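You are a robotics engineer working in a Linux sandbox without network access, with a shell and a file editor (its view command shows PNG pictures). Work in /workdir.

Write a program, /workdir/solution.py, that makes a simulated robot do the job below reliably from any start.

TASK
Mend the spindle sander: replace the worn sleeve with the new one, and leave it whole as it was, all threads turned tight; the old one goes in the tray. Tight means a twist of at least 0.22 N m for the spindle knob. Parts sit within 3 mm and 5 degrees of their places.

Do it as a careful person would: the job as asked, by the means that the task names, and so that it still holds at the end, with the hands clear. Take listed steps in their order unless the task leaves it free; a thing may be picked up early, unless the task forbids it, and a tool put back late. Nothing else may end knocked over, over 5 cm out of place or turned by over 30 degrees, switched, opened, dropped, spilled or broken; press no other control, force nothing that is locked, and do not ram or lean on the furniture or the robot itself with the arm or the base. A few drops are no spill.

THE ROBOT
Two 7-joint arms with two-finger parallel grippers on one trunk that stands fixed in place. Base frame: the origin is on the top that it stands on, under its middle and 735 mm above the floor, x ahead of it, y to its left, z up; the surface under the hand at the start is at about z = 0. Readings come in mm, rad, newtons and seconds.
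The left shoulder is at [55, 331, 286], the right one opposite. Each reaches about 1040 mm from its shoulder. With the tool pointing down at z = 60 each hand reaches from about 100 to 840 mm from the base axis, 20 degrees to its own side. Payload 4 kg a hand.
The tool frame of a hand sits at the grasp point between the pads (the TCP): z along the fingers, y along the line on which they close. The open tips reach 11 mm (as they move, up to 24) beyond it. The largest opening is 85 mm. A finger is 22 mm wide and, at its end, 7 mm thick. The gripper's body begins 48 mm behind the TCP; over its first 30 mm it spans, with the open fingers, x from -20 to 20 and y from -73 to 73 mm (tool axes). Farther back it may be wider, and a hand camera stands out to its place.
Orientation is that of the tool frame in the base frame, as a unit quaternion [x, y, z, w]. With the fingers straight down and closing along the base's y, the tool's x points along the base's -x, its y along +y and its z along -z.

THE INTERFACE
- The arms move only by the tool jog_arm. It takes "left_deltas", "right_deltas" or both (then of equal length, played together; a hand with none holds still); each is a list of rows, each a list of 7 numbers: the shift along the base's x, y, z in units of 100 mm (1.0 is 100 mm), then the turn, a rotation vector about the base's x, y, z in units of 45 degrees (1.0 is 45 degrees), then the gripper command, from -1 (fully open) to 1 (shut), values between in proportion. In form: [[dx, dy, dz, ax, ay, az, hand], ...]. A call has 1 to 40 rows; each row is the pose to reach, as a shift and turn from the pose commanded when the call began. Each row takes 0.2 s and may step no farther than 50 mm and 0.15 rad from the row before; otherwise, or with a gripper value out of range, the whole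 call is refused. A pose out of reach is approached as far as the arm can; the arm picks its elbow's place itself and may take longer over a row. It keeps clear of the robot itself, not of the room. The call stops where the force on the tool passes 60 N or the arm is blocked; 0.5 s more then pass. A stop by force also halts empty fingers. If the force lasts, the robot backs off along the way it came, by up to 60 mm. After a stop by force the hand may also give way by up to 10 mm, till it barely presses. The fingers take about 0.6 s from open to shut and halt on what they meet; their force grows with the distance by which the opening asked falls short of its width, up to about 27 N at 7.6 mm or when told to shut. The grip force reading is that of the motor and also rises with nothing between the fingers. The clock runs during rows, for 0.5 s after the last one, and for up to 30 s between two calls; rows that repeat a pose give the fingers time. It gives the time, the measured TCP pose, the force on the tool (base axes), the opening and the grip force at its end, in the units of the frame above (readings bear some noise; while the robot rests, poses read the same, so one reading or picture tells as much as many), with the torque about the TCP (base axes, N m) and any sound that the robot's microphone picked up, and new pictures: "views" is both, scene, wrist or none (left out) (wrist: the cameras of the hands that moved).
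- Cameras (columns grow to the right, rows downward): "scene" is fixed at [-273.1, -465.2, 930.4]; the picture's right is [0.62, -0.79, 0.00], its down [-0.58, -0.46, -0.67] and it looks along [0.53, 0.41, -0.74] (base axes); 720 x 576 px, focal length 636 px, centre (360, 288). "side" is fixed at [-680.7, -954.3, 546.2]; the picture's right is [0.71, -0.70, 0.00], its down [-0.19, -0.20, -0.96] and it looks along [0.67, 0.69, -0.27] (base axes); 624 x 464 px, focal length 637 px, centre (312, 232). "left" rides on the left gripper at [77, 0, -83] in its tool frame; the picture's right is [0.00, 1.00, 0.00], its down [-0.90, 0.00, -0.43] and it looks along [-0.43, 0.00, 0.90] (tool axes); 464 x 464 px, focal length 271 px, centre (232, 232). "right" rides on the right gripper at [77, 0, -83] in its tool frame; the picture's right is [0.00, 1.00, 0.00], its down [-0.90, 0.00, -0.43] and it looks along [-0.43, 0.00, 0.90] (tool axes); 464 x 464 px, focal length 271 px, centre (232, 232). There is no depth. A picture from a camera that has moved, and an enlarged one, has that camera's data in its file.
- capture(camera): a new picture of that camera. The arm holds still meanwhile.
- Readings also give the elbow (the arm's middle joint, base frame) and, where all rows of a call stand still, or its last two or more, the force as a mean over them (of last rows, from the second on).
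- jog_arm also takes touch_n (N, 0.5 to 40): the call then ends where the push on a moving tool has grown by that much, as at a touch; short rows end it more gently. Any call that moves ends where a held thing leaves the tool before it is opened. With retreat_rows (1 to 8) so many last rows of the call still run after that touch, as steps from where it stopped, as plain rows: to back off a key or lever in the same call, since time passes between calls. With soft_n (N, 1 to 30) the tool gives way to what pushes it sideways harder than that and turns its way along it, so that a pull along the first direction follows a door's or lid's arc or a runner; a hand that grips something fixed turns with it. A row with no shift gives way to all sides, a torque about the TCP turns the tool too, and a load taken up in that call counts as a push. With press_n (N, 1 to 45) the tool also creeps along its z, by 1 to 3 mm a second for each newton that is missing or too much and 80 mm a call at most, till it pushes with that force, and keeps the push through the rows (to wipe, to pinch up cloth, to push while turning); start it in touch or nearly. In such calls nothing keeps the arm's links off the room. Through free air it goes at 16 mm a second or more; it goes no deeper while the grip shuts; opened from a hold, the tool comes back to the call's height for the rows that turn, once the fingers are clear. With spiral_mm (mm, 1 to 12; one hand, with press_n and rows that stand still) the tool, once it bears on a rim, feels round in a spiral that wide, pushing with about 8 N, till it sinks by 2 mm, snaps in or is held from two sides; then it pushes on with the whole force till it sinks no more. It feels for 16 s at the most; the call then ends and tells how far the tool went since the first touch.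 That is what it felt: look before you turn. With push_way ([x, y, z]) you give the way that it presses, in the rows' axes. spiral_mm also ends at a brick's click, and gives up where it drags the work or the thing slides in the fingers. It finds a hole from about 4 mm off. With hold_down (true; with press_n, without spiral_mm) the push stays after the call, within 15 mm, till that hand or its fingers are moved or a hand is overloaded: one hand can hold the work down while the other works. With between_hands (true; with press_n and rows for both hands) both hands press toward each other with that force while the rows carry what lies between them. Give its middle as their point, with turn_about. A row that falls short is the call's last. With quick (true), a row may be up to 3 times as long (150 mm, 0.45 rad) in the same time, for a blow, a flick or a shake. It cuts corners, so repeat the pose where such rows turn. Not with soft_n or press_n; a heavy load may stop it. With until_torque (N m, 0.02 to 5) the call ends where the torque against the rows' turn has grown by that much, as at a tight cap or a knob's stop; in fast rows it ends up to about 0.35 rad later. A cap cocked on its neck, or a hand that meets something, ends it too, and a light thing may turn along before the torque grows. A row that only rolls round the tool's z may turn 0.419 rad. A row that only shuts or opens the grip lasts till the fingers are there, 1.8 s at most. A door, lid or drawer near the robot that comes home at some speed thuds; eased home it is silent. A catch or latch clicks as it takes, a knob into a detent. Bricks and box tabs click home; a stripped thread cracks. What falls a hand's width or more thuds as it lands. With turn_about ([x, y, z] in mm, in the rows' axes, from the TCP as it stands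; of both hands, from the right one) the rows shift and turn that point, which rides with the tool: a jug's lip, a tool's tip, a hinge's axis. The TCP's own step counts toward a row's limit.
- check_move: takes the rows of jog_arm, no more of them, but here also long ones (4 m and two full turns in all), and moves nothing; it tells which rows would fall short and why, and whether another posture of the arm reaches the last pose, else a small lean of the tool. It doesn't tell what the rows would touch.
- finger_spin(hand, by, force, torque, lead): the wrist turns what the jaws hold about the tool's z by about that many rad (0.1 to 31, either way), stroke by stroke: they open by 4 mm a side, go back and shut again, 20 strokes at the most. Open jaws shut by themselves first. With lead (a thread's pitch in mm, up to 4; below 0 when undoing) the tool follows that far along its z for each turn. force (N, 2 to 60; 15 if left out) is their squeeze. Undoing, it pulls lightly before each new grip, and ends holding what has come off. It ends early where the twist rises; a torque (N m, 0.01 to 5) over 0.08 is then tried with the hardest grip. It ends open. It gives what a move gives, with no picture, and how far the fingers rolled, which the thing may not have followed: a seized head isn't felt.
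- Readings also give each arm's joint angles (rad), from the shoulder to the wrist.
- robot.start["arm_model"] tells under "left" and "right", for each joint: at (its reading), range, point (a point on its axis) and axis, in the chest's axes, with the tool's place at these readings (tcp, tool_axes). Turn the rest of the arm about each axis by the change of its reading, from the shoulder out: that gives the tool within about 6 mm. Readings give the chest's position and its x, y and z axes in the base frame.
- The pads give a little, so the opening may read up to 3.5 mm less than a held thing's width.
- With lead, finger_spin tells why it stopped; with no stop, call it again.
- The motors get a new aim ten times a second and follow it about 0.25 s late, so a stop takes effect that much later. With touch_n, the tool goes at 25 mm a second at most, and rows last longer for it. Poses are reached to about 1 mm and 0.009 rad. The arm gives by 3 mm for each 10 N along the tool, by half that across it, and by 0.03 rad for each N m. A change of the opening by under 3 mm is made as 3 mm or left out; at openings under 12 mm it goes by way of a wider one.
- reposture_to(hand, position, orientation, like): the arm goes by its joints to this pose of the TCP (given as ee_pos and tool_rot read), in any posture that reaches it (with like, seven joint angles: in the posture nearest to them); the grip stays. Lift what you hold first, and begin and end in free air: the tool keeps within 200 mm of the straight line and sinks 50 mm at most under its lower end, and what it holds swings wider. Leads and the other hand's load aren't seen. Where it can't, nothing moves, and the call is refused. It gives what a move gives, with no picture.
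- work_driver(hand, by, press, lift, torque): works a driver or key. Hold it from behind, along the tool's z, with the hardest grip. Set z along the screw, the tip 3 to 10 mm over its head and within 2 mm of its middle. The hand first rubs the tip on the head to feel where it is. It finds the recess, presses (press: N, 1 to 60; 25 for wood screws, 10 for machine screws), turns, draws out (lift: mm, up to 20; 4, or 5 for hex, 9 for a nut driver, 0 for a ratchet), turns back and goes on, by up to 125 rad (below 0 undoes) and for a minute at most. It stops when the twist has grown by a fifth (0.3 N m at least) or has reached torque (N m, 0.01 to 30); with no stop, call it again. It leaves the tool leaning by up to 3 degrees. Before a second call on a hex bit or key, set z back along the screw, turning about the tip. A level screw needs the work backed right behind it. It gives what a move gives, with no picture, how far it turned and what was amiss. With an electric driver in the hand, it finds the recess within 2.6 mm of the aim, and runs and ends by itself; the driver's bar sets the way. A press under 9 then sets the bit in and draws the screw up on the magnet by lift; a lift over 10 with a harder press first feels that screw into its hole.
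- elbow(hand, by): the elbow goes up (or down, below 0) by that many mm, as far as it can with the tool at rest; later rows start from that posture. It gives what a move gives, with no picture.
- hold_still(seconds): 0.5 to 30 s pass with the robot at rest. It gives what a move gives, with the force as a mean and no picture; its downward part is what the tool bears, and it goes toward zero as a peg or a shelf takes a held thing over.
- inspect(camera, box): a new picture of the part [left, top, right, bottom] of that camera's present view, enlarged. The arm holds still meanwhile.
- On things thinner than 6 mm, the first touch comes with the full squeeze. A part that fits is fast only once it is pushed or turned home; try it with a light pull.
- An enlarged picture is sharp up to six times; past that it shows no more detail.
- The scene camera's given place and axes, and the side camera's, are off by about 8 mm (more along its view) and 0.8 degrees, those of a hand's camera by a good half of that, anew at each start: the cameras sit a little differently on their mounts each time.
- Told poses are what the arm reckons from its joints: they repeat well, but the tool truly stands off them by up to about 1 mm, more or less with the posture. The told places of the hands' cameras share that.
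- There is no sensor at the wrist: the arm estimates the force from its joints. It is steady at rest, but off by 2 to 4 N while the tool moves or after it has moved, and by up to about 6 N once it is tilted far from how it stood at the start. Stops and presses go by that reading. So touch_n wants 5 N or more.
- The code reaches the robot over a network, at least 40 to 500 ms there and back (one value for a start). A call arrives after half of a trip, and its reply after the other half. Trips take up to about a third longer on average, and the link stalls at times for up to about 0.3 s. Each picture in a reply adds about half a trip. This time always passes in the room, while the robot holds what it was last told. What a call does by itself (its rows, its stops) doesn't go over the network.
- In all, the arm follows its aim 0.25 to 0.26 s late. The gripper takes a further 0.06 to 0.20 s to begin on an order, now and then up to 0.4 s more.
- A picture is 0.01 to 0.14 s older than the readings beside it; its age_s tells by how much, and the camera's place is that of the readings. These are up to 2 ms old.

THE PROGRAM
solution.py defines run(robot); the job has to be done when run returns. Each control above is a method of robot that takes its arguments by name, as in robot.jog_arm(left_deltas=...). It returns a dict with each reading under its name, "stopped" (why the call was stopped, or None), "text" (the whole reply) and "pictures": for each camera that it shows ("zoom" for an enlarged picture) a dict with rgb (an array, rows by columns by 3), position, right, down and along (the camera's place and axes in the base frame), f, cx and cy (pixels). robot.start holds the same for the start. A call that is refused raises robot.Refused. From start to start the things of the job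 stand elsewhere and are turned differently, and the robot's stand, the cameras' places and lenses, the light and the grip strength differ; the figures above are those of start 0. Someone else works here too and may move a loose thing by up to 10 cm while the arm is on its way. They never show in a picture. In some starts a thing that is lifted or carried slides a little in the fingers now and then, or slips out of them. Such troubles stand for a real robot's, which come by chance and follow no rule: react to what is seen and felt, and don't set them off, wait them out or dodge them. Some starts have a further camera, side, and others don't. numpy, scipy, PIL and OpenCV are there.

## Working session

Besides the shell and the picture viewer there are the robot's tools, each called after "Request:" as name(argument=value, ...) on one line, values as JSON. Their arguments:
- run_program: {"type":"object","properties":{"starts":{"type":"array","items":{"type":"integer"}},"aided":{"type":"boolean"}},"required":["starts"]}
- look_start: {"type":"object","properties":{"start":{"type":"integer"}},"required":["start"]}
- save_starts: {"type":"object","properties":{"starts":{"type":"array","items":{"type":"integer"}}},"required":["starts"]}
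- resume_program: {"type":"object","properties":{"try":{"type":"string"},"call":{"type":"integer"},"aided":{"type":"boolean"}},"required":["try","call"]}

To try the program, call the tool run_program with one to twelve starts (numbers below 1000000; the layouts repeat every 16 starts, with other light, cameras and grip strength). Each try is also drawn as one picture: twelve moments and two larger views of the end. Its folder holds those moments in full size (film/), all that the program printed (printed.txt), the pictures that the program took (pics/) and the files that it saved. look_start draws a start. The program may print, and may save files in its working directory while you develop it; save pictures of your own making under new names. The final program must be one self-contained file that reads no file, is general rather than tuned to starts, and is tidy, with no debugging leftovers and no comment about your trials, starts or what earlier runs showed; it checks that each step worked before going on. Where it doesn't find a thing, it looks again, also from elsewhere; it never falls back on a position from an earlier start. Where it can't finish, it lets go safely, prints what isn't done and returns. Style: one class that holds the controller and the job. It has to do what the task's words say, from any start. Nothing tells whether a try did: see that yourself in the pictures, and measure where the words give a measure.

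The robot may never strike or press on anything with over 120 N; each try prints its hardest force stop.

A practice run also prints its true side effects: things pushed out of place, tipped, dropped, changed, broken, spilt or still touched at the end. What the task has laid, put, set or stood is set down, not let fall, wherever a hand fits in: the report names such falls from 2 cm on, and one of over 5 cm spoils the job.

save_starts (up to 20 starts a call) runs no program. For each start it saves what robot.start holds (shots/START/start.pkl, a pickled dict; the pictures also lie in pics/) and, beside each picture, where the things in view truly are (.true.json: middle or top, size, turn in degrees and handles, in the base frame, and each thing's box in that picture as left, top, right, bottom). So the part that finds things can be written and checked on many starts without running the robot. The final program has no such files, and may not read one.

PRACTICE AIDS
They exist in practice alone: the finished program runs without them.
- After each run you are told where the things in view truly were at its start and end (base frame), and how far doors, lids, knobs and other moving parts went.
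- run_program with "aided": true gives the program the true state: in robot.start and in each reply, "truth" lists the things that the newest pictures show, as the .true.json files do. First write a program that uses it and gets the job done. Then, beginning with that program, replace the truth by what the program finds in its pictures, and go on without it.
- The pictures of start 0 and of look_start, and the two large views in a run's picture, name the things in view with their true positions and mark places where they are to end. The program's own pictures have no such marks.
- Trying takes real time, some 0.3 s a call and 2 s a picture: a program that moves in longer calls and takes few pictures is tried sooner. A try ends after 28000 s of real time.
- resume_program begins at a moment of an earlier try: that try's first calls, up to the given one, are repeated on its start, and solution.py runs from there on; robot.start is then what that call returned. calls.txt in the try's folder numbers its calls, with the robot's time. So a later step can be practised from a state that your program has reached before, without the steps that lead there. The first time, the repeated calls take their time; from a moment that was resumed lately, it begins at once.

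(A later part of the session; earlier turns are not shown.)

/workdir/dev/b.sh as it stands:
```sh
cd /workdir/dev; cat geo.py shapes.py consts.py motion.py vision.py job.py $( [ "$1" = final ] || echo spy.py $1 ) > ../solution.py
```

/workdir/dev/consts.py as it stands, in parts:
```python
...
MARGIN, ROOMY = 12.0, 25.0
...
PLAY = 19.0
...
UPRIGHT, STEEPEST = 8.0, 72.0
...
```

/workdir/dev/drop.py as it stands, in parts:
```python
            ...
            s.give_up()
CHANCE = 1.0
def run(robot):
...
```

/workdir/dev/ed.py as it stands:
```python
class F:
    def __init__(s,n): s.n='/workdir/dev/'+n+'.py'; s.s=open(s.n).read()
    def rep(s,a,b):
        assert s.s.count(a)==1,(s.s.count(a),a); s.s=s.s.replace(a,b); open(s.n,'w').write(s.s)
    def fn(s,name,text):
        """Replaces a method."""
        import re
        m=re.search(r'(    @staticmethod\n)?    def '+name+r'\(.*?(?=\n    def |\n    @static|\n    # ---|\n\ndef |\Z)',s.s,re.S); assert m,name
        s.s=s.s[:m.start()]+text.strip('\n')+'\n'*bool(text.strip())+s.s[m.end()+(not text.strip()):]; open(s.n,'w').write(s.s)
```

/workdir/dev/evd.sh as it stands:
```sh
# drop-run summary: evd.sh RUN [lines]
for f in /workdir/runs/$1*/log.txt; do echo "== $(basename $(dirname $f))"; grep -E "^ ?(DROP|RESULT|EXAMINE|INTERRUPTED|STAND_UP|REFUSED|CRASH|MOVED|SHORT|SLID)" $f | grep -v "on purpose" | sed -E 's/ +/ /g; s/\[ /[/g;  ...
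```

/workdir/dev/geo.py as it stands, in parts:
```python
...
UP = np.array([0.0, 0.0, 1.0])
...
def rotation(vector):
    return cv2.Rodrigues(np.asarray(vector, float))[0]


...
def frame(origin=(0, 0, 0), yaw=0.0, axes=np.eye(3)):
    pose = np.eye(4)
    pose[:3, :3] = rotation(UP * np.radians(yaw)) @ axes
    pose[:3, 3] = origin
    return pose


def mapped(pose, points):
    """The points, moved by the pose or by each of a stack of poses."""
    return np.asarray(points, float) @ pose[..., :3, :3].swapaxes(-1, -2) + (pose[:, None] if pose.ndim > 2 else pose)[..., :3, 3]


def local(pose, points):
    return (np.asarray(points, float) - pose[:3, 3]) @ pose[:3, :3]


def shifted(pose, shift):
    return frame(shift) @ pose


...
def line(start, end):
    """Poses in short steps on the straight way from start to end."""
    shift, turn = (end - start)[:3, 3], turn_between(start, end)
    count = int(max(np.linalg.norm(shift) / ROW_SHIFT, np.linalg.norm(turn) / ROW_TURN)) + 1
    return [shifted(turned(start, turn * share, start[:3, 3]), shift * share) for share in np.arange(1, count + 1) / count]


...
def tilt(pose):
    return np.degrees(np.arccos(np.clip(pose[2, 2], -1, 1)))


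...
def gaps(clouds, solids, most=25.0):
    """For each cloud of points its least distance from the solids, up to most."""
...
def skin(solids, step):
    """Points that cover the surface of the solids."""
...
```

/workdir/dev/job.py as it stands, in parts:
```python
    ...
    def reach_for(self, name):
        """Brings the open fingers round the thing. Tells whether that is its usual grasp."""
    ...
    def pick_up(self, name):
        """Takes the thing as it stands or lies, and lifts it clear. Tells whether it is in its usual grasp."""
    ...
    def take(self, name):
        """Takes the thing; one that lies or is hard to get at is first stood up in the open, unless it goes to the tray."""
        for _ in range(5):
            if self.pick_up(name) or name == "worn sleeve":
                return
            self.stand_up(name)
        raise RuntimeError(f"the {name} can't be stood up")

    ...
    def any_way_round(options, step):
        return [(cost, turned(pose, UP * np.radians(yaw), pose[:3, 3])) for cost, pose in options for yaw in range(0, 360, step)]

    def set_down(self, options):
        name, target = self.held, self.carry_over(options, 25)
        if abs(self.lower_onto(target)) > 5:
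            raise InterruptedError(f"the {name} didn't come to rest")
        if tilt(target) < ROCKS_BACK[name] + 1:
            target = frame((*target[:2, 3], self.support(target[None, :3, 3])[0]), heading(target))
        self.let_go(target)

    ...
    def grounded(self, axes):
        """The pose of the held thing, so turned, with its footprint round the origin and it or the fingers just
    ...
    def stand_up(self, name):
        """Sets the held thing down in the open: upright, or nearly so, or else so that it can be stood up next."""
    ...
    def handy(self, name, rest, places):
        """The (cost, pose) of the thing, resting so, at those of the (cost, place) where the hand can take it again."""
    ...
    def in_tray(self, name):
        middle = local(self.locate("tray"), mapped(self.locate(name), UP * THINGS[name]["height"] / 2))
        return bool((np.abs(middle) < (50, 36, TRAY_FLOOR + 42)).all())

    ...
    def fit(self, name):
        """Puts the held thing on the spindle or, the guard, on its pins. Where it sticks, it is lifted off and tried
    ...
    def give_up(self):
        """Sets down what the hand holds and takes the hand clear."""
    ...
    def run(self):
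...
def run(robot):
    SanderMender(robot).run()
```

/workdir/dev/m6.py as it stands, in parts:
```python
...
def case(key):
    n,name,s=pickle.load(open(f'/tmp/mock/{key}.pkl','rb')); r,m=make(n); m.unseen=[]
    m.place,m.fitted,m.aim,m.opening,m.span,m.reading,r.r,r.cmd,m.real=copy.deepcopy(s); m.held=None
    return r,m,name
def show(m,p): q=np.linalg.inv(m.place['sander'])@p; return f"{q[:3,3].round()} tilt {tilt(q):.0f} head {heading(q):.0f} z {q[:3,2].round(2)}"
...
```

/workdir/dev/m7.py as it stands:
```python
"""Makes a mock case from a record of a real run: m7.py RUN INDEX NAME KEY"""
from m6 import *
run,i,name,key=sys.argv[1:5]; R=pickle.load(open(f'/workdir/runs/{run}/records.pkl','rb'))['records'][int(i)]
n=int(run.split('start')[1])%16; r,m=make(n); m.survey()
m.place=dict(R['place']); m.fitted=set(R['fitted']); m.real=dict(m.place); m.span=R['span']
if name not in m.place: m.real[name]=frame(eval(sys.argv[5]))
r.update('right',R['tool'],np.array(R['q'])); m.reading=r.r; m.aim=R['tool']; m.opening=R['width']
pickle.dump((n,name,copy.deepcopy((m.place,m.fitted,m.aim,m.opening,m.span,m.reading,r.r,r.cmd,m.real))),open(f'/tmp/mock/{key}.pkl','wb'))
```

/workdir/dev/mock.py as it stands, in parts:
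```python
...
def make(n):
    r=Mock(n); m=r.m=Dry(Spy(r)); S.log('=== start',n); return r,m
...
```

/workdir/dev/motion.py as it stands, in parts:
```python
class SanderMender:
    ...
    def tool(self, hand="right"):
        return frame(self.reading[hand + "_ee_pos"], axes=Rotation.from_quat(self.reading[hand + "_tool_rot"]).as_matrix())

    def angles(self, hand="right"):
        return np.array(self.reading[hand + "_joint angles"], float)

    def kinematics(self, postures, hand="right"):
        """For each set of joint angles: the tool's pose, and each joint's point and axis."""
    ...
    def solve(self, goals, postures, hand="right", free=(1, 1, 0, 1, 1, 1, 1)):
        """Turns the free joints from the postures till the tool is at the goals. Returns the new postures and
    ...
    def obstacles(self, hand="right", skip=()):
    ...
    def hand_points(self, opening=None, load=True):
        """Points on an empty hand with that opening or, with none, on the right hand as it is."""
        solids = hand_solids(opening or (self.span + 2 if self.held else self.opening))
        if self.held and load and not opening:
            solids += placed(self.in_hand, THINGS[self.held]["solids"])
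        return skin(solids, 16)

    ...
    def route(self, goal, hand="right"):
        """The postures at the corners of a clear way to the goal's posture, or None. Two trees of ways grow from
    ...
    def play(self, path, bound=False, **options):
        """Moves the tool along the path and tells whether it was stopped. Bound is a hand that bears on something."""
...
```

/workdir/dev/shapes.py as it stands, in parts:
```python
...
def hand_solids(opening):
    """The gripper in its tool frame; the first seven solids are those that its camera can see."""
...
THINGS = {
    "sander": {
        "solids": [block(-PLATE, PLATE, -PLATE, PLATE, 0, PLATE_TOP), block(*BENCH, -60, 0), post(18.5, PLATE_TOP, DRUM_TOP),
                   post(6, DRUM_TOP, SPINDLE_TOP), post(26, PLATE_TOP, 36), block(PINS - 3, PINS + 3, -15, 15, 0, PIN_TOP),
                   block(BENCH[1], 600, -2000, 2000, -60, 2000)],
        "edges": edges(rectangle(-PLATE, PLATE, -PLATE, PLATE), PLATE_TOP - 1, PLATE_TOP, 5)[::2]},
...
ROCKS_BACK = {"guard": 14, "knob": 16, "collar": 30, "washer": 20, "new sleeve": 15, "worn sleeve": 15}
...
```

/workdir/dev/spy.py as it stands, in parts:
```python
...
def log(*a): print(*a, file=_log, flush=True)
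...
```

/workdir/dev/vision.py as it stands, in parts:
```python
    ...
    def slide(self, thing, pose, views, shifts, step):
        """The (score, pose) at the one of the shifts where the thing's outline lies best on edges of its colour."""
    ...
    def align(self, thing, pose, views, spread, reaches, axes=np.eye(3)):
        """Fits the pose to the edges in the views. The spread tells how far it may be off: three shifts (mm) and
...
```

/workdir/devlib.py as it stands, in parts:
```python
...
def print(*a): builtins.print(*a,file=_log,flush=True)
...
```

Request:
run_program(starts=[50,51,54], aided=true)

```text
start 50: the program ran to its end; ended at 889 s after 521 calls; force stops 0; side effects: none; picture: runs/042_start50/film.png
truly, at the start (base frame, mm): new sleeve middle [95.0, -87.0, 37.0], turned -84.0 degrees; drum washer middle [186.0, 132.0, 116.0], turned -96.0 degrees; brass collar middle [186.0, 132.0, 127.0], turned -96.0 degrees; spindle guard middle [218.0, 129.0, 101.0], turned -96.0 degrees; spindle knob middle [186.0, 132.0, 147.0], turned -96.0 degrees; worn sleeve middle [186.0, 132.0, 73.0], turned -96.0 degrees; worn tray top [268.0, 360.0, 6.0], turned -96.0 degrees; leaflet middle [279.0, -214.0, 133.0], turned -95.0 degrees; tray middle [268.0, 360.0, 18.0], turned -96.0 degrees
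truly, at the end (base frame, mm): rubber drum middle [186.0, 132.0, 74.0], turned -96.0 degrees; new sleeve middle [194.0, 192.0, 69.0], turned -45.0 degrees; drum washer middle [346.0, 84.0, 4.0], turned -137.0 degrees; brass collar middle [122.0, 79.0, 39.0], turned -97.0 degrees; spindle guard middle [326.0, 177.0, 69.0], turned -96.0 degrees; spindle knob middle [171.0, 68.0, 45.0], turned 173.0 degrees; worn sleeve middle [268.0, 359.0, 43.0], turned -67.0 degrees; worn tray top [268.0, 360.0, 6.0], turned -96.0 degrees; tray middle [268.0, 360.0, 18.0], turned -96.0 degrees; leaflet middle [279.0, -214.0, 133.0], turned -95.0 degrees
Stopped, because there is no way for the new sleeve. Not done: put the new sleeve on; put the washer on; put the collar on; put the knob on; put the guard on.

start 51: the program ran to its end; ended at 823 s after 372 calls; force stops 1, the hardest at 60 N; side effects: spindle worn sleeve was dropped, not set down; picture: runs/042_start51/film.png
truly, at the start (base frame, mm): new sleeve middle [103.0, -82.0, 37.0], turned -6.0 degrees; drum washer middle [186.0, 132.0, 116.0], turned -97.0 degrees; brass collar middle [186.0, 132.0, 127.0], turned -97.0 degrees; spindle guard middle [218.0, 129.0, 101.0], turned -97.0 degrees; spindle knob middle [186.0, 132.0, 147.0], turned -97.0 degrees; worn sleeve middle [186.0, 132.0, 73.0], turned -97.0 degrees; worn tray top [268.0, 359.0, 6.0], turned -97.0 degrees; leaflet middle [292.0, -222.0, 133.0], turned -97.0 degrees; tray middle [268.0, 359.0, 18.0], turned -97.0 degrees
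truly, at the end (base frame, mm): rubber drum middle [187.0, 132.0, 74.0], turned -98.0 degrees; new sleeve middle [187.0, 132.0, 73.0], turned -73.0 degrees; drum washer middle [330.0, 60.0, 4.0], turned 127.0 degrees; brass collar middle [107.0, 96.0, 39.0], turned -58.0 degrees; spindle guard middle [361.0, 121.0, 68.0], turned -95.0 degrees; spindle knob middle [400.0, 132.0, 40.0], turned 89.0 degrees; worn sleeve middle [136.0, 290.0, 21.0], turned 5.0 degrees; worn tray top [268.0, 360.0, 6.0], turned -97.0 degrees; leaflet middle [292.0, -222.0, 133.0], turned -97.0 degrees; tray middle [268.0, 360.0, 18.0], turned -97.0 degrees
Stopped, because the arm was stopped on its way. Not done: put the washer on; put the collar on; put the knob on; put the guard on.

start 54: the program ran to its end; ended at 1100 s after 501 calls; force stops 0; side effects: none; picture: runs/042_start54/film.png
truly, at the start (base frame, mm): new sleeve middle [123.0, -45.0, 37.0], turned -18.0 degrees; drum washer middle [186.0, 132.0, 116.0], turned -97.0 degrees; brass collar middle [186.0, 132.0, 127.0], turned -97.0 degrees; spindle guard middle [218.0, 129.0, 101.0], turned -97.0 degrees; spindle knob middle [186.0, 132.0, 147.0], turned -97.0 degrees; worn sleeve middle [186.0, 132.0, 73.0], turned -97.0 degrees; worn tray top [268.0, 359.0, 6.0], turned -97.0 degrees; leaflet middle [283.0, -210.0, 133.0], turned -95.0 degrees; tray middle [268.0, 359.0, 18.0], turned -97.0 degrees
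truly, at the end (base frame, mm): rubber drum middle [186.0, 132.0, 74.0], turned -97.0 degrees; new sleeve middle [186.0, 131.0, 73.0], turned 84.0 degrees; drum washer middle [379.0, -66.0, 7.0], turned 134.0 degrees; brass collar middle [208.0, 54.0, 39.0], turned 66.0 degrees; spindle guard middle [326.0, 179.0, 69.0], turned -98.0 degrees; spindle knob middle [125.0, 76.0, 45.0], turned 168.0 degrees; worn sleeve middle [266.0, 340.0, 43.0], turned -128.0 degrees; worn tray top [268.0, 359.0, 6.0], turned -97.0 degrees
Stopped, because the washer is nowhere to be seen. Not done: put the washer on; put the collar on; put the knob on; put the guard on.
```

```bash
cd /workdir/dev; sh evd.sh 042
```

```text
== 042_start50
DROP guard [165 60 55]|EX 0.71 [326 176 68] 0 e=[0 0 -0] tilt 0/0|OK 71|DROP knob [-22 -20 157]|EX 0.64 [119 92 44] 180 e=[0 -0 -0] tilt 180/180|MOVED #27 0.00 off=inf |EX False 0.48|EX 0.58 [192 -321 24] 88 e=[21 -386 -20] tilt 88/180|!the hand has no way to the knob|RESULT knob FAILED the hand has no way to the knob|DROP collar [-60 -58 73]|EX 0.87 [122 79 39] 0 e=[0 0 0] tilt 0/0|6 !the fingers didn't get round the collar|RESULT collar FAILED the fingers didn't get round the collar|DROP washer [75 -28 131]|EX 0.81 [266 89 36] 0 e=[0 -0 0] tilt 0/0|OK 50|DROP worn sleeve [20 56 159]|EX 0.62 [214 185 69] 0 e=[0 -0 0] tilt 0/0|OK 64|DROP new sleeve [-19 -103 167]|EX False 0.33|EX 0.77 [129 -37 21] 90 e=[-0 -0 0] tilt 90/90|UP|SHORT -8.5|2 !the new sleeve didn't come to rest|5 !there is no way for the new sleeve|RESULT new sleeve FAILED there is no way for the new sleeve|UP|SHORT -8.2|!the new sleeve didn't come to rest|
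== 042_start51
DROP guard [113 34 68]|EX 0.80 [370 140 49] 100 e=[0 1 -0] tilt 100/100|UP|2 !there is no place to stand the guard up|5 !there is no way for the guard|RESULT guard FAILED there is no way for the guard|UP|!there is no place to stand the guard up|DROP knob [-20 -18 156]|EX 0.69 [115 147 46] 180 e=[0 0 1] tilt 180/180|UP|2 !the arm was stopped on its way|5 !there is no way for the knob|RESULT knob FAILED there is no way for the knob|UP|!the arm was stopped on its way|DROP collar [-45 -75 154]|EX 0.84 [135 53 39] 0 e=[0 -0 0] tilt 0/0|OK 62|DROP washer [93 5 159]|EX 0.82 [229 182 36] 0 e=[1 0 0] tilt 0/0|6 !the arm was stopped on its way|RESULT washer FAILED the arm was stopped on its way|UP|!the arm was stopped on its way|DROP worn sleeve [22 55 160]|2  EX False 0.00|EX 0.54 [213 -311 21] 90 e=[77 -601 0] tilt 90/90|!the hand has no way to the worn sleeve|RESULT worn sleeve FAILED the hand has no way to the worn sleeve|DROP new sleeve [-52 -219 140]|EX 0.72 [108 -79 37] 0 e=[-0 0 0] tilt 0/0|OK 76|7 !the arm was stopped on its way|RESULT washer FAILED the arm was stopped on its way|
== 042_start54
DROP guard [141 49 67]|EX False 0.38|EX 0.75 [257 174 37] 52 e=[-0 0 -0] tilt 52/52|UP|SLID #21 [-0 -0 -1] [-0 -1 -0] err=[-1 -1 0] tilt 2/0|OK 163|DROP knob [-10 -8 157]|EX 0.78 [101 168 48] 55 e=[-0 -0 0] tilt 55/56|UP|SHORT -8.4|2 !the knob didn't come to rest|!there is no way for the knob|SLID #42 [-3 0 -1] [-0 -10 -1] err=[0 -0 2] tilt 10/1|4 !there is no way for the knob|RESULT knob FAILED there is no way for the knob|UP|MOVED #48 0.64 off=6 err=[-0 -1 0] tilt 0/0|DROP collar [-30 76 116]|EX 0.90 [151 214 39] 0 e=[-1 0 0] tilt 0/0|!the collar left the fingers|EX 0.90 [151 214 39] 0 e=[-1 0 0] tilt 0/0|OK 117|DROP washer [45 10 290]|EX False 0.40|EX False 0.44|EX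 False 0.33|EX False 0.46|EX False 0.00|!the washer is nowhere to be seen|RESULT washer FAILED the washer is nowhere to be seen|SLID #99 [1 0 2] [0 -1 -0] err=[-0 0 -0] tilt 1/2|DROP worn sleeve [55 136 148]|EX 0.81 [257 262 37] 0 e=[-1 0 0] tilt 0/0|OK 63|DROP new sleeve [-41 -176 73]|EX 0.80 [96 -90 21] 90 e=[-0 -0 0] tilt 90/90|UP|SLID #127 [2 -0 8] [-0 0 -0] err=[-0 1 0] tilt 0/180|OK 104|EX False 0.37|EX False 0.00|EX False 0.47|EX False 0.30|!the washer is nowhere to be seen|RESULT washer FAILED the washer is nowhere to be seen|
```

```bash
cd /workdir/runs; cat > ../dev/lg.sh <<'EOF'
# lg.sh RUN PATTERN BEFORE AFTER [occurrence]
n=$(grep -n -E "$2" /workdir/runs/$1/log.txt | sed -n "${5:-1}p" | cut -d: -f1); sed -n "$((n-$3)),$((n+$4))p" /workdir/runs/$1/log.txt | sed -E 's/ el=\[[^]]*\]//; s/ +/ /g; s/\[ /[/g; s/ \]/]/g; s/stopped (in row [0-9]+ )?\(right hand\)//; s/dq=.*off=[0-9.]+//; s/; the commanded.*//; s/ t=[0-9]+//' | cut -c1-130
EOF
sh ../dev/lg.sh 042_start50 "EXAMINE collar True" 0 12; echo; sh ../dev/lg.sh 042_start50 "SHORT new" 16 10; echo;  sh ../dev/lg.sh 042_start54 "SHORT knob" 14 3
```

```text
 EXAMINE collar True 0.87 [122.4 79.1 39.1] 0 False err=[0.4 0.1 0.1] tilt 0/0
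 170 rep0 p=[122.4 79.1 95.9] y=-104 l=0 F=[0 -1 0] w=45.2 q7=-0.1 
 confirm collar #41 0.85 off=0.0 err=[0.5 0.1 0.1] tilt 0/0
 172 jog2 p=[122.2 79.6 97.1] y=-105 l=0 F=[0 0 0] w=45.2 q7=-0.1 
 173 jog8 p=[122.4 79.1 61.8] y=-104 l=0 F=[0 -2 2] w=45.2 q7=-0.1 : TOUCH
 174 jog4 p=[122.8 78.9 95.8] y=-104 l=0 F=[0 -1 -1] w=45.2 q7=-0.1 
 175 rep0 p=[123. 78.9 96.4] y=-104 l=0 F=[0 -2 -1] w=45.2 q7=-0.1 
 confirm collar #42 0.85 off=0.6 err=[1.1 -0. 0.1] tilt 0/0
 177 jog2 p=[121.9 79.2 96.4] y=-104 l=0 F=[1 -2 0] w=45.2 q7=-0.1 
 178 jog8 p=[123.7 78.8 65.3] y=-105 l=0 F=[1 0 0] w=45.2 q7=-0.1 : TOUCH
 179 jog4 p=[123.4 79.5 96.4] y=-104 l=0 F=[0 -1 -1] w=45.2 q7=-0.1 
 180 rep0 p=[123.3 79.3 96.1] y=-104 l=0 F=[0 -1 -1] w=45.2 q7=-0.1 
 confirm collar #43 0.83 off=0.5 err=[0.6 0.1 0.1] tilt 0/0

 488 jog3 p=[129.1 -53.2 59.6] y=-108 l=28 F=[-1 -1 -2] w=41.7 q7=0.5 
STAND_UP new sleeve
 gauge new sleeve #116 0.66 err=[1. 0.2 0.5] tilt 90/90
 ROUTE None 11.8s
 ROUTE 6 11.6s
 490 rep0 p=[133.9 -36.7 161.5] y=-108 l=29 F=[-1 -2 0] w=41.7 q7=0.4 
 491 rep0 p=[129.3 -52.7 269.9] y=-108 l=28 F=[-1 -1 0] w=41.7 q7=0.3 
 492 rep0 p=[184.6 -112. 247.8] y=-124 l=34 F=[-2 0 0] w=41.7 q7=-0.3 
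 493 rep0 p=[264.6 -87.5 266.7] y=-136 l=50 F=[0 0 -1] w=41.7 q7=-0.8 
 494 rep0 p=[304.4 15.8 306.5] y=-126 l=68 F=[2 0 -2] w=41.7 q7=-1.3 
 495 rep0 p=[195.2 184.8 149.6] y=-173 l=69 F=[2 0 -1] w=41.7 q7=-2.5 
 496 rep0 p=[191.3 192.4 124.7] y=165 l=73 F=[2 -2 -1] w=41.7 q7=-2.6 
 497 rep0 p=[179.9 192.9 89.3] y=171 l=73 F=[3 -1 -1] w=41.7 q7=-2.6 
 gauge new sleeve #117 0.74 err=[-0.2 -0.2 1.] tilt 0/180
 499 jog2 p=[179.5 194.2 89.6] y=171 l=73 F=[1 -1 -2] w=41.7 q7=-2.6 
 500 jog11 p=[179.5 193.3 55.8] y=171 l=73 F=[3 -1 -1] w=41.7 q7=-2.6 
 SHORT new sleeve -8.5
INTERRUPTED in stand_up the new sleeve didn't come to rest
INTERRUPTED in take the new sleeve didn't come to rest
BACK_OFF
 501 jog4 p=[179.1 193.2 101.4] y=171 l=73 F=[2 0 -3] w=41.7 q7=-2.6 
FIT new sleeve
 gauge new sleeve #118 0.74 err=[0. -0.8 0.1] tilt 0/180
 NOGOAL of 24
INTERRUPTED in fit there is no way for the new sleeve
BACK_OFF
 503 jog3 p=[179.3 192.7 135.] y=171 l=72 F=[2 0 -3] w=41.7 q7=-2.6 

 confirm knob #37 0.55 off=0.5 err=[-0.6 -1.2 0.4] tilt 55/56
 165 jog2 p=[98.7 172. 56.7] y=120 l=0 F=[-1 0 1] w=40.0 q7=-2.5 
 gauge knob #38 0.60 err=[0.2 -0.3 0.4] tilt 55/56
 167 jog3 p=[98.9 172.1 82.2] y=120 l=0 F=[0 1 -1] w=40.0 q7=-2.5 
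STAND_UP knob
 gauge knob #39 0.61 err=[0.4 -0.2 -0.1] tilt 55/56
 ROUTE 3 3.0s
 169 rep0 p=[-12.2 205.1 204.1] y=122 l=5 F=[1 0 -2] w=40.0 q7=-2.7 
 170 rep0 p=[51.4 147.5 134.] y=-157 l=20 F=[-1 0 -1] w=40.0 q7=-1.6 
 171 rep0 p=[108.8 139.3 106.7] y=-82 l=40 F=[0 0 -2] w=40.0 q7=-0.5 
 172 rep0 p=[126.5 181.2 94.6] y=9 l=55 F=[2 -2 -3] w=40.0 q7=0.5 
 gauge knob #40 0.60 err=[-0.6 -0.6 -1.2] tilt 0/1
 174 jog2 p=[126.4 182.2 94.6] y=10 l=55 F=[-2 -1 -3] w=40.0 q7=0.6 
 175 jog10 p=[127.2 182.8 61.3] y=9 l=55 F=[-1 -1 -2] w=40.0 q7=0.5 
 SHORT knob -8.4
INTERRUPTED in stand_up the knob didn't come to rest
INTERRUPTED in take the knob didn't come to rest
BACK_OFF
```

```bash
cd /workdir/dev; export OMP_NUM_THREADS=1 OPENBLAS_NUM_THREADS=1; sh b.sh; cat > m8.py <<'EOF'
"""Height of carried loads over what is needed, per route."""
from mock import *
for n in map(int,sys.argv[1:]):
    r,m=make(n); sw=m.swing; out=[]
    def swing(p,h='right'):
        if m.held and len(p):
            Q=np.vstack([np.linspace(a,b,10) for a,b in zip(p,p[1:])]); T=m.kinematics(Q)[0]; L=(T@m.in_hand)[:,:3,3]
            over=L[:,2].max()-max(L[0,2],L[-1,2]); det=np.linalg.norm(np.diff(L[:,:2],axis=0),axis=1).sum()-np.linalg.norm((L[0]-L[-1])[:2]); lean=np.degrees(np.arccos(np.clip((T@m.in_hand)[:,2,2],-1,1))).max()
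            if over>22 or det>30: out.append(f"{m.held[:2]}:+{over:.0f} det {det:.0f} tilt {lean:.0f} roll {abs(p[-1][6]-p[0][6]):.1f}")
        sw(p,h)
    m.swing=swing; t=time.time(); m.run(); print(n,round(time.time()-t),' | '.join(out),flush=True)
EOF
(python m8.py 0 1 2 3 4 5 6 7 > /tmp/a.txt 2>&1 & python m8.py 8 9 10 11 12 13 14 15 > /tmp/b.txt 2>&1; wait); cat /tmp/a.txt /tmp/b.txt
```

```text
0 16 
1 16 gu:+129 det 18 tilt 0 roll 0.4 | gu:+129 det 19 tilt 0 roll 0.4
2 18 wa:+35 det 48 tilt 0 roll 0.5 | wa:+35 det 8 tilt 0 roll 0.2
3 16 ne:+14 det 33 tilt 2 roll 0.4
4 16 
5 14 
6 17 wa:+180 det 44 tilt 0 roll 1.9 | wa:+60 det 21 tilt 0 roll 0.4
7 16 gu:+60 det 31 tilt 0 roll 0.1 | gu:+90 det 25 tilt 0 roll 0.1
8 16 
9 25 
10 21 wa:+35 det 21 tilt 0 roll 1.2
11 18 
12 21 wa:+35 det 141 tilt 0 roll 0.5
13 16 
14 19 ne:+20 det 51 tilt 18 roll 0.7
15 19 wa:+4 det 36 tilt 2 roll 0.2 | ne:+35 det 200 tilt 21 roll 2.3 | wa:+4 det 35 tilt 2 roll 0.0
```

```bash
cd /workdir/dev; export OMP_NUM_THREADS=1 OPENBLAS_NUM_THREADS=1; cat > /tmp/e.py <<'EOF'
import sys; sys.path.insert(0,'/workdir/dev')
from ed import F
m=F('motion')
m.rep('''            for spread, height, side in itertools.product((0, 25, 25, 50, 50), (0, 15, 35, 60, 90, 130, 180), (0, 1)):''',
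'''            for height, spread, side, roll in itertools.product((0, 15, 35, 60, 90, 130, 180), (0, 30, 60), (0, 1), (0, 1)):''')
m.rep('''                    yield side, lifted[0]
''','''                    yield side, np.r_[lifted[0, :6], ends[roll, 6]]
''')
m.rep("first upward, over the top of things, and then at random","first round things and ever higher over them, and then at random")
j=F('job')
j.rep('''        fingers = mapped(pose @ np.linalg.inv(self.in_hand), self.hand_points(load=False))
''','''        fingers = mapped(pose @ np.linalg.inv(self.in_hand), skin(hand_solids(self.span)[:6], 16))
''')
j.rep('''                    after = np.degrees(np.arccos(np.clip(-z @ pose[:3, 2] if thing["period"] else abs(z @ pose[:3, 2]), -1, 1)))
                    after -= ROCKS_BACK[name]
                    cost = 0 if name == "worn sleeve" else max(abs(lean), after + 8) + 150 * (after > STEEPEST)
''','''                    up = pose[:3, 2] * (1 if thing["period"] else np.copysign(1, -z @ pose[:3, 2]))
                    after = np.degrees(np.arccos(np.clip(-z @ up, -1, 1))) - ROCKS_BACK[name]
                    underfoot = (mapped(tool, whole) @ up).min() < (mapped(pose, thing["edges"][:, 0]) @ up).min()
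                    cost = 0 if name == "worn sleeve" else max(abs(lean), after + 8) + 150 * (after > STEEPEST) + 60 * underfoot
''')
j.rep('''            options = []
            for y, lean, site in''','''            whole, options = self.hand_points(width), []
            for y, lean, site in''')
j.rep('''        raise RuntimeError(f"the hand has no way to the {name}")''','''        self.forget(name)
        raise InterruptedError(f"the hand has no way to the {name}")''')
v=F('vision')
v.rep('''            self.last_seen[name] = self.place.pop(name)[:3, 3]
            self.fitted.discard(name)
            return np.inf''','''            self.forget(name)
            return np.inf''')
v.rep('''    def confirm(self''','''    def forget(self, name):
        self.last_seen[name] = self.place.pop(name)[:3, 3]
        self.fitted.discard(name)

    def confirm(self''')
v.rep('''        tries = sorted((self.slide(thing, seed, views, shifts, reach / 6) for seed in seeds if views), key=lambda fit: -fit[0])
        for pose in [pose for _, pose in tries[:5]] + seeds[:bool(views)]:
            pose, _, share = self.align(thing, pose, views, spread, (3 + reach // 6, 4, 3, 2), axes)
            fits.append((np.sqrt(share * self.slide(thing, pose, views, np.zeros((1, 3)), 0)[0]), pose))
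''','''        tries = sorted((self.slide(thing, seed, views, shifts, reach / 6) for seed in seeds if views), key=lambda fit: -fit[0])
        solids = self.obstacles(skip=[name, self.held, "sander", *THINGS.keys() - {"leaflet", "tray"}])
        for pose in [pose for _, pose in tries[:5]] + seeds[:bool(views)]:
            pose, _, share = self.align(thing, pose, views, spread, (3 + reach // 6, 4, 3, 2), axes)
            if gaps(mapped(pose, thing["edges"][:, 0])[None], solids)[0] > -4.5:
                fits.append((np.sqrt(share * self.slide(thing, pose, views, np.zeros((1, 3)), 0)[0]), pose))
''')
v.rep('''skip=[name, self.held, "sander", *THINGS.keys() - {"leaflet", "tray"}]''','''skip=[name, *THINGS.keys() - {"leaflet", "tray"}]''')
EOF
python /tmp/e.py; sh b.sh; (python m8.py 0 1 2 3 4 5 6 7 > /tmp/a.txt 2>&1 & python m8.py 8 9 10 11 12 13 14 15 > /tmp/b.txt 2>&1; wait); cat /tmp/a.txt /tmp/b.txt; sh lg.sh 042_start51 "STAND_UP guard" 10 5; grep -n "EXAMINE guard" ../runs/042_start51/log.txt | head -1
```

```text
0 10 
1 10 gu:+15 det 113 tilt 0 roll 0.4 | gu:+15 det 71 tilt 0 roll 0.4
2 15 wo:+4 det 33 tilt 19 roll 0.7
3 16 wo:+4 det 33 tilt 19 roll 0.7 | ne:+14 det 33 tilt 2 roll 0.4
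4 12 
5 9 
6 10 
7 11 gu:+49 det 37 tilt 0 roll 0.1 | gu:+35 det 32 tilt 0 roll 0.1
8 16 
9 18 wo:+4 det 33 tilt 19 roll 0.7 | wa:+9 det 61 tilt 0 roll 0.5
10 18 
11 18 wo:+4 det 33 tilt 19 roll 0.7
12 18 wo:+4 det 33 tilt 19 roll 0.7 | wa:+15 det 96 tilt 0 roll 0.5
13 10 
14 11 ne:+16 det 369 tilt 23 roll 0.7
15 12 wa:+4 det 36 tilt 2 roll 0.2 | wo:+4 det 33 tilt 19 roll 0.7 | ne:+22 det 216 tilt 25 roll 2.3
 EXAMINE guard True 0.80 [370.5 140. 49.9] 100 False err=[0.5 1. -0.1] tilt 100/100
 39 rep0 p=[320.4 163.4 226.] y=120 l=0 F=[1 2 3] w=69.3 q7=-2.1 
 40 rep0 p=[351.1 142.5 85.9] y=-7 l=0 F=[1 2 1] w=69.3 q7=2.0 
 confirm guard #14 0.78 off=0.5 err=[0.3 0.6 -0.1] tilt 100/100
 42 jog2 p=[352.3 141.4 85.6] y=-6 l=0 F=[1 2 1] w=69.3 q7=2.0 
 43 jog12 p=[351.4 141.6 26.1] y=-7 l=0 F=[2 2 2] w=69.3 q7=2.0 
 confirm guard #15 0.57 off=0.4 err=[0.7 0.5 -0.1] tilt 100/100
 45 jog2 p=[351.4 141.7 26.4] y=-7 l=0 F=[2 2 4] w=49.9 q7=2.0 
 gauge guard #16 0.73 err=[0.7 0.4 -0.1] tilt 100/100
 47 jog3 p=[352.4 141.3 51.4] y=-7 l=1 F=[4 0 -1] w=49.9 q7=2.0 
STAND_UP guard
INTERRUPTED in stand_up there is no place to stand the guard up
INTERRUPTED in take there is no place to stand the guard up
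BACK_OFF
 48 jog4 p=[350.8 142.2 96.2] y=-7 l=0 F=[0 0 0] w=49.9 q7=2.0 
SET_ASIDE guard
49: EXAMINE guard True 0.80 [370.5 140.   49.9] 100 False err=[ 0.5  1.  -0.1] tilt 100/100
```

```bash
cd /workdir/dev; export OMP_NUM_THREADS=1 OPENBLAS_NUM_THREADS=1; python m7.py 042_start51 14 guard g51; cat > /tmp/t.py <<'EOF'
import sys; sys.path.insert(0,'/workdir/dev')
from m6 import *
r,m,name=case(sys.argv[1]); print(show(m,m.real[name]))
pr=m.prospects; fs=m.free_spots
def prospects(g,*a,**k):
    c,p=pr(g,*a,**k); print('   prospects',len(g),np.isfinite(c).sum(),sys._getframe(1).f_code.co_name); return c,p
def free_spots(rad,*a,**k):
    s=fs(rad,*a,**k); P=local(m.place['sander'],[p for _,p in s]) if s else np.zeros((1,3)); print('  spots',round(rad),len(s),sorted({(int(round(p[0]/60)*60),int(round(p[1]/60)*60)) for p in P})); return s
m.prospects=prospects; m.free_spots=free_spots
m.pick_up(name); print('grip',local(np.linalg.inv(np.linalg.inv(m.in_hand)),np.zeros(3)).round(), 180-tilt(m.in_hand))
try: m.stand_up(name); print(show(m,m.place[name]))
except InterruptedError as e: print(e)
EOF
python /tmp/t.py g51
```

```text
[109.  28.  31.] tilt 100 head 180 z [ 1.  -0.  -0.2]
   prospects 44 12 travel
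grip [-5. -0. 54.] 100.39999999999999
  spots 76 58 [(-120, 360), (-120, 420), (-60, 360), (-60, 420), (0, 420), (60, 420), (120, 420), (180, 420)]
   prospects 696 0 stand_up
there is no place to stand the guard up
```

```bash
cd /workdir/dev; export OMP_NUM_THREADS=1 OPENBLAS_NUM_THREADS=1; cat > /tmp/e.py <<'EOF'
import sys; sys.path.insert(0,'/workdir/dev')
from ed import F
j=F('job')
j.fn('stand_up','''
    def stand_up(self, name):
        """Sets the held thing down in the open: upright, or nearly so, or else so that it can be stood up next."""
        grip, lying = np.linalg.inv(self.in_hand), (self.tool() @ self.in_hand)[:3, :3]
        lean, pivot = 180 - tilt(grip), np.cross(grip[:3, 2], -UP)
        nearly = rotation(pivot / (np.linalg.norm(pivot) + 1e-9) * np.radians(min(ROCKS_BACK[name], lean)))
        halfway = [rotation(self.aim[:3, 1] * np.radians(way * (tilt(lying) - 90))) @ lying for way in (1, -1)]
        for axes in [np.eye(3), nearly] + [axes for axes in halfway if tilt(lying) > 120 > tilt(axes)] + [lying]:
            if 180 - tilt(axes @ grip[:3, :3]) < STEEPEST + 1:
                options = self.handy(name, *self.open_places(name, axes))
                if options:
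                    return self.set_down(options)
        raise InterruptedError(f"there is no place to stand the {name} up")

    def open_places(self, name, axes):
        """How the held thing rests, so turned, and the (cost, place) at which the hand can set it down so."""
        rest, radius = self.grounded(axes)
        spots = sorted(self.free_spots(min(radius, 43), name not in ("guard", "washer"), farthest=420), key=lambda spot: spot[0])
        places = self.any_way_round([(cost / 3, frame(spot)) for cost, spot in spots[::len(spots) // 60 + 1]], 30)
        poses = np.reshape([place @ rest for _, place in places], (-1, 4, 4))
        clear = gaps(mapped(poses, skin(THINGS[name]["solids"], 12)) + 12 * UP, self.obstacles()) > 9
        goals = poses[clear] @ np.linalg.inv(self.in_hand)
        clear[clear] = np.isfinite(self.prospects(goals, shifted(goals, 25 * UP))[0])
        return rest, list(itertools.compress(places, clear))
''')
EOF
python /tmp/e.py; sh b.sh; python m6.py g51 f1_15 f2_4 | cut -c1-100; python - <<'EOF'
import sys; sys.path.insert(0,'/workdir/dev')
from m6 import *
r,m,name=case('g51'); print(m.prospects(np.zeros((0,4,4)),np.zeros((0,4,4))))
EOF
```

```text
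== g51 guard [109.  28.  31.] tilt 100 head 180 z [ 1.  -0.  -0.2] {'sa': [0.0, 0.0], 'le': [145.0, 
  grip 50 [-5.  0. 54.] z [ 1.  -0.   0.2] lean 0
  put [165. 188.  31.] tilt 100 head 90 z [-0.  -1.  -0.2] lean 0
  grip 50 [-5.  0. 56.] z [ 1.  -0.  -0.3] lean 27
  put [163.   3.   0.] tilt 0 head -53 z [0. 0. 1.] lean 59
  grip 50 [  0.  -0. 118.] z [ 0.  0. -1.] lean 0
  ok 10
== f1_15 guard [176.  43.  25.] tilt 90 head 23 z [-0.4  0.9  0. ] {'sa': [0.0, 0.0], 'le': [138.0, 
  grip 10 [  0. -15.  56.] z [-0.   0.9 -0.3] lean 18
  put [177.  13.   0.] tilt 0 head -53 z [0. 0. 1.] lean 58
  grip 50 [ -0.  -0. 118.] z [-0.  0. -1.] lean 0
  ok 197
== f2_4 new sleeve [ -59. -188.   21.] tilt 90 head 60 z [0.5 0.9 0. ] {'sa': [0.0, 0.0], 'le': [138
  grip 41 [-12.  -5.  59.] z [ 0.9  0.4 -0.2] lean 24
  put [ -63. -287.   21.] tilt 90 head 49 z [ 0.5  0.9 -0. ] lean 24
  grip 41 [-5. -0. 60.] z [ 0.8 -0.  -0.6] lean 36
  put [-15.  60.  32.] tilt 0 head 7 z [0. 0. 1.] lean 54
  grip 41 [ 0. -0. 69.] z [ 0.  0. -1.] lean 0
  ok 13
(array([], dtype=float64), array([], shape=(0, 7), dtype=float64))
```

```bash
cd /workdir/dev; export OMP_NUM_THREADS=1 OPENBLAS_NUM_THREADS=1; cat > /tmp/e.py <<'EOF'
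import sys; sys.path.insert(0,'/workdir/dev')
from ed import F
j=F('job')
j.rep('''        """Takes the thing as it stands or lies, and lifts it clear. Tells whether it is in its usual grasp."""
        usual = self.reach_for(name)
''','''        """Takes the thing as it stands or lies, and lifts it clear."""
        self.usual = self.reach_for(name)
''')
j.rep('''if fitted else 25)
        return usual
''','''if fitted else 25)
''')
j.rep('''            if self.pick_up(name) or name == "worn sleeve":
                return
''','''            if self.held != name:
                self.pick_up(name)
            if self.usual or name == "worn sleeve":
                return
''')
j.rep('''                if self.held != name:
                    if name == "worn sleeve" and self.in_tray(name):
                        return
                    self.take(name)
                return put(name)''','''                if name == "worn sleeve" and not self.held and self.in_tray(name):
                    return None
                self.take(name)
                return put(name)''')
m=F('motion')
m.rep("self.held = self.in_hand = self.sighted = self.span = None","self.held = self.in_hand = self.sighted = self.span = self.usual = None")
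d=F('drop')
d.rep("s.armed = s.rng.random() < CHANCE;","s.armed = s.rng.random() < CHANCE and not (name == 'guard' and name in s.fitted);")
d.rep('''            if put in (s.fit, s.screw_on) or name in s.fitted: raise
            s.give_up()
''','''            raise
''')
EOF
python /tmp/e.py; sh b.sh; python mock.py 3 | cut -c1-100; grep -E "ROUTE|NOGOAL|INTERR" /tmp/mock/log.txt | head; python m6.py f1_15 > /dev/null;  grep -E "ROUTE|NOGOAL|INTERR|STAND" /tmp/mock/log.txt | tr '\n' '|' | cut -c1-600
```

```text
3 ok 6 564 s cpu 11 elb u -201.0 59.0 g0 25 short 0 top 173 L [ 65 347 706] {gu: [165, 60, -7], kn: 
 NOGOAL of 0|STAND_UP guard| ROUTE 3 5.7s| ROUTE None 12.0s| NOGOAL of 1| ROUTE None 10.8s| ROUTE None 12.4s| ROUTE None 13.2s| ROUTE None 15.5s| NOGOAL of 36| ROUTE None 19.7s| ROUTE None 13.0s| NOGOAL of 16| ROUTE None 14.6s| NOGOAL of 1| ROUTE None 19.1s| ROUTE None 15.7s| ROUTE None 12.9s| ROUTE None 19.4s| NOGOAL of 36| ROUTE None 18.5s| ROUTE None 14.7s| NOGOAL of 16|INTERRUPTED in take the hand has no way to the guard| ROUTE 5 1.7s|
```

```bash
cd /workdir/dev; export OMP_NUM_THREADS=1 OPENBLAS_NUM_THREADS=1; cat > /tmp/e.py <<'EOF'
import sys; sys.path.insert(0,'/workdir/dev')
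from ed import F
j=F('job')
j.rep('''        self.forget(name)
''','')
v=F('vision')
v.rep('''            self.forget(name)
            return np.inf''','''            self.last_seen[name] = self.place.pop(name)[:3, 3]
            self.fitted.discard(name)
            return np.inf''')
v.fn('forget','')
j.rep('''        clear[clear] = np.isfinite(self.prospects(goals, shifted(goals, 25 * UP))[0])
''','''        way_in, way_out = self.prospects(goals, shifted(goals, 25 * UP)), self.prospects(goals, goals @ frame(-60 * UP), self.span + PLAY)
        clear[clear] = np.isfinite(way_in[0] + way_out[0])
''')
m=F('motion')
m.fn('withdraw','''
    def withdraw(self, height):
        """Takes the hand up, straight or back along its fingers, as far as that way is clear."""
        points, solids, paths = self.hand_points(), self.obstacles(), []
        for way in (UP, -self.aim[:3, 2]):
            poses = np.array([self.aim] + line(self.aim, shifted(self.aim, way * height / max(way[2], 0.7))))
            room = gaps(mapped(poses, points), solids, MARGIN)
            clear = (room > min(room[0] - 2, 2)) & (self.solve(poses, np.tile(self.angles(), (len(poses), 1)))[1] > -0.06)
            last = np.argmax((4 * room + poses[:, 2, 3])[:np.cumprod(clear[1:]).sum() + 1])
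            paths.append(((4 * room[last] + poses[last, 2, 3]) // 10, list(poses[1:last + 1])))
        self.play(max(paths, key=lambda path: path[0])[1])
''')
EOF
python /tmp/e.py; sh b.sh; python m6.py g51 f1_15 f1_1 f1_12 f2_4 | cut -c1-100;  grep -E "ROUTE|NOGOAL|INTERR|STAND" /tmp/mock/log.txt | tr '\n' '|' | cut -c1-600
```

```text
== g51 guard [109.  28.  31.] tilt 100 head 180 z [ 1.  -0.  -0.2] {'sa': [0.0, 0.0], 'le': [145.0, 
  grip 50 [-5.  0. 54.] z [ 1.  -0.   0.2] lean 0
  put [165. 188.  31.] tilt 100 head 90 z [-0.  -1.  -0.2] lean 0
  grip 50 [-5.  0. 56.] z [ 1.  -0.  -0.3] lean 27
  put [177. 105.   0.] tilt 0 head 7 z [0. 0. 1.] lean 59
  grip 50 [ -0.   0. 118.] z [ 0. -0. -1.] lean 0
  ok 15
== f1_15 guard [176.  43.  25.] tilt 90 head 23 z [-0.4  0.9  0. ] {'sa': [0.0, 0.0], 'le': [138.0, 
  grip 10 [  0. -15.  56.] z [-0.   0.9 -0.3] lean 18
  put [194. 132.   0.] tilt 0 head -23 z [0. 0. 1.] lean 58
  grip 50 [  0.  -0. 118.] z [ 0.  0. -1.] lean 0
  ok 16
== f1_1 guard [237. 113.  26.] tilt 90 head -139 z [-0.8 -0.7  0. ] {'sa': [0.0, 0.0], 'le': [148.0,
  grip 50 [-5.  0. 86.] z [ 1.  -0.  -0.2] lean 9
  put [177. 105.   0.] tilt 0 head 7 z [0. 0. 1.] lean 67
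  grip 50 [  0.   0. 118.] z [ 0.  0. -1.] lean 0
  ok 7
== f1_12 guard [138. -34.  25.] tilt 90 head -24 z [0.4 0.9 0. ] {'sa': [0.0, 0.0], 'le': [135.0, -3
  grip 10 [  0. -15.  56.] z [-0.   1.  -0.2] lean 9
  put [176. 165.   0.] tilt 0 head -83 z [0. 0. 1.] lean 67
  grip 50 [ -0.   0. 118.] z [ 0. -0. -1.] lean 0
  ok 6
== f2_4 new sleeve [ -59. -188.   21.] tilt 90 head 60 z [0.5 0.9 0. ] {'sa': [0.0, 0.0], 'le': [138
  grip 41 [-12.  -5.  59.] z [ 0.9  0.4 -0.2] lean 24
  put [ -63. -287.   21.] tilt 90 head 49 z [ 0.5  0.9 -0. ] lean 24
  grip 41 [-5. -0. 60.] z [ 0.8 -0.  -0.6] lean 36
  put [ -45. -165.    0.] tilt 0 head -143 z [0. 0. 1.] lean 54
  grip 41 [ 0. -0. 69.] z [ 0.  0. -1.] lean 0
  ok 9
STAND_UP guard|STAND_UP guard| ROUTE 4 2.6s| ROUTE 5 4.9s| NOGOAL of 0|STAND_UP guard| ROUTE 4 10.4s| ROUTE 5 1.2s|STAND_UP guard| ROUTE 5 3.5s| ROUTE 5 0.7s| NOGOAL of 0|STAND_UP guard| ROUTE 4 2.8s|STAND_UP new sleeve|STAND_UP new sleeve|
```

```bash
cd /workdir/dev; sed -i 's/^CHANCE = 1.0/CHANCE = 0.8/' drop.py; sh b.sh drop.py
```

```text
(no output)
```

Request:
run_program(starts=[55,56,57,58], aided=true)

```text
start 55: the program ran to its end; ended at 1528 s after 724 calls; force stops 0; side effects: none; picture: runs/043_start55/film.png
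truly, at the start (base frame, mm): new sleeve middle [355.0, 121.0, 37.0], turned -28.0 degrees; drum washer middle [186.0, 82.0, 116.0], turned -97.0 degrees; brass collar middle [186.0, 82.0, 127.0], turned -97.0 degrees; spindle guard middle [218.0, 79.0, 101.0], turned -97.0 degrees; spindle knob middle [186.0, 82.0, 147.0], turned -97.0 degrees; worn sleeve middle [186.0, 82.0, 73.0], turned -97.0 degrees; worn tray top [268.0, 309.0, 6.0], turned -97.0 degrees; leaflet middle [286.0, -263.0, 133.0], turned -96.0 degrees; tray middle [268.0, 309.0, 18.0], turned -97.0 degrees
truly, at the end (base frame, mm): new sleeve middle [186.0, 82.0, 73.0], turned -81.0 degrees; drum washer middle [186.0, 82.0, 116.0], turned -26.0 degrees; brass collar middle [212.0, 123.0, 39.0], turned -118.0 degrees; spindle guard middle [106.0, -76.0, 69.0], turned -96.0 degrees; spindle knob middle [162.0, 136.0, 45.0], turned -15.0 degrees; worn sleeve middle [268.0, 310.0, 43.0], turned -97.0 degrees; worn tray top [268.0, 309.0, 6.0], turned -97.0 degrees; tray middle [268.0, 309.0, 18.0], turned -97.0 degrees; leaflet middle [286.0, -263.0, 133.0], turned -96.0 degrees
Stopped, because the fingers didn't get round the collar. Not done: put the collar on; put the knob on; put the guard on.

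start 56: the program ran to its end; ended at 926 s after 472 calls; force stops 0; side effects: none; picture: runs/043_start56/film.png
truly, at the start (base frame, mm): new sleeve middle [77.0, -128.0, 37.0], turned -54.0 degrees; drum washer middle [186.0, 32.0, 116.0], turned -97.0 degrees; brass collar middle [186.0, 32.0, 127.0], turned -97.0 degrees; spindle guard middle [218.0, 29.0, 101.0], turned -97.0 degrees; spindle knob middle [186.0, 32.0, 147.0], turned -97.0 degrees; worn sleeve middle [186.0, 32.0, 73.0], turned -97.0 degrees; worn tray top [268.0, 259.0, 6.0], turned -97.0 degrees; tray middle [268.0, 259.0, 18.0], turned -97.0 degrees
truly, at the end (base frame, mm): new sleeve middle [187.0, 32.0, 73.0], turned -96.0 degrees; drum washer middle [186.0, 32.0, 116.0], turned -115.0 degrees; brass collar middle [186.0, 33.0, 127.0], turned -137.0 degrees; spindle guard middle [326.0, 77.0, 69.0], turned -97.0 degrees; spindle knob middle [162.0, -224.0, 16.0], turned 43.0 degrees; worn sleeve middle [265.0, 250.0, 43.0], turned -27.0 degrees; worn tray top [268.0, 259.0, 6.0], turned -97.0 degrees; leaflet middle [280.0, -323.0, 133.0], turned -96.0 degrees
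Stopped, because there is no way for the knob. Not done: put the knob on; put the guard on.

start 57: the program ran to its end; ended at 1202 s after 594 calls; force stops 0; side effects: none; picture: runs/043_start57/film.png
truly, at the start (base frame, mm): new sleeve middle [23.0, 97.0, 37.0], turned -144.0 degrees; drum washer middle [186.0, 132.0, 116.0], turned -96.0 degrees; brass collar middle [186.0, 132.0, 127.0], turned -96.0 degrees; spindle guard middle [218.0, 129.0, 101.0], turned -96.0 degrees; spindle knob middle [186.0, 132.0, 147.0], turned -96.0 degrees; worn sleeve middle [186.0, 132.0, 73.0], turned -96.0 degrees; worn tray top [268.0, 360.0, 6.0], turned -96.0 degrees; leaflet middle [269.0, -229.0, 133.0], turned -96.0 degrees; tray middle [268.0, 360.0, 18.0], turned -96.0 degrees
truly, at the end (base frame, mm): new sleeve middle [186.0, 133.0, 73.0], turned -166.0 degrees; drum washer middle [186.0, 133.0, 116.0], turned -149.0 degrees; brass collar middle [186.0, 133.0, 127.0], turned -121.0 degrees; spindle guard middle [36.0, -128.0, 50.0], turned -95.0 degrees; spindle knob middle [186.0, 132.0, 147.0], turned 137.0 degrees; worn sleeve middle [268.0, 361.0, 43.0], turned -97.0 degrees; worn tray top [268.0, 360.0, 6.0], turned -96.0 degrees; leaflet middle [269.0, -229.0, 133.0], turned -96.0 degrees
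Stopped, because the fingers didn't close on the guard. Not done: put the guard on.

start 58: the program ran to its end; ended at 577 s after 286 calls; force stops 0; side effects: none; picture: runs/043_start58/film.png
truly, at the start (base frame, mm): new sleeve middle [85.0, -162.0, 37.0], turned -25.0 degrees; drum washer middle [186.0, 82.0, 116.0], turned -97.0 degrees; brass collar middle [186.0, 82.0, 127.0], turned -97.0 degrees; spindle guard middle [218.0, 79.0, 101.0], turned -97.0 degrees; spindle knob middle [186.0, 82.0, 147.0], turned -97.0 degrees; worn sleeve middle [186.0, 82.0, 73.0], turned -97.0 degrees; worn tray top [268.0, 309.0, 6.0], turned -97.0 degrees; tray middle [268.0, 309.0, 18.0], turned -97.0 degrees; leaflet middle [292.0, -272.0, 133.0], turned -97.0 degrees
truly, at the end (base frame, mm): rubber drum middle [186.0, 82.0, 74.0], turned -97.0 degrees; new sleeve middle [49.0, -55.0, 21.0], turned 130.0 degrees; drum washer middle [345.0, 19.0, 4.0], turned -7.0 degrees; brass collar middle [209.0, 5.0, 39.0], turned -87.0 degrees; spindle guard middle [326.0, 128.0, 69.0], turned -97.0 degrees; spindle knob middle [133.0, 150.0, 45.0], turned -15.0 degrees; worn sleeve middle [268.0, 312.0, 43.0], turned -97.0 degrees; worn tray top [268.0, 309.0, 6.0], turned -97.0 degrees
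Stopped, because the new sleeve is nowhere to be seen. Not done: put the new sleeve on; put the washer on; put the collar on; put the knob on; put the guard on.
```

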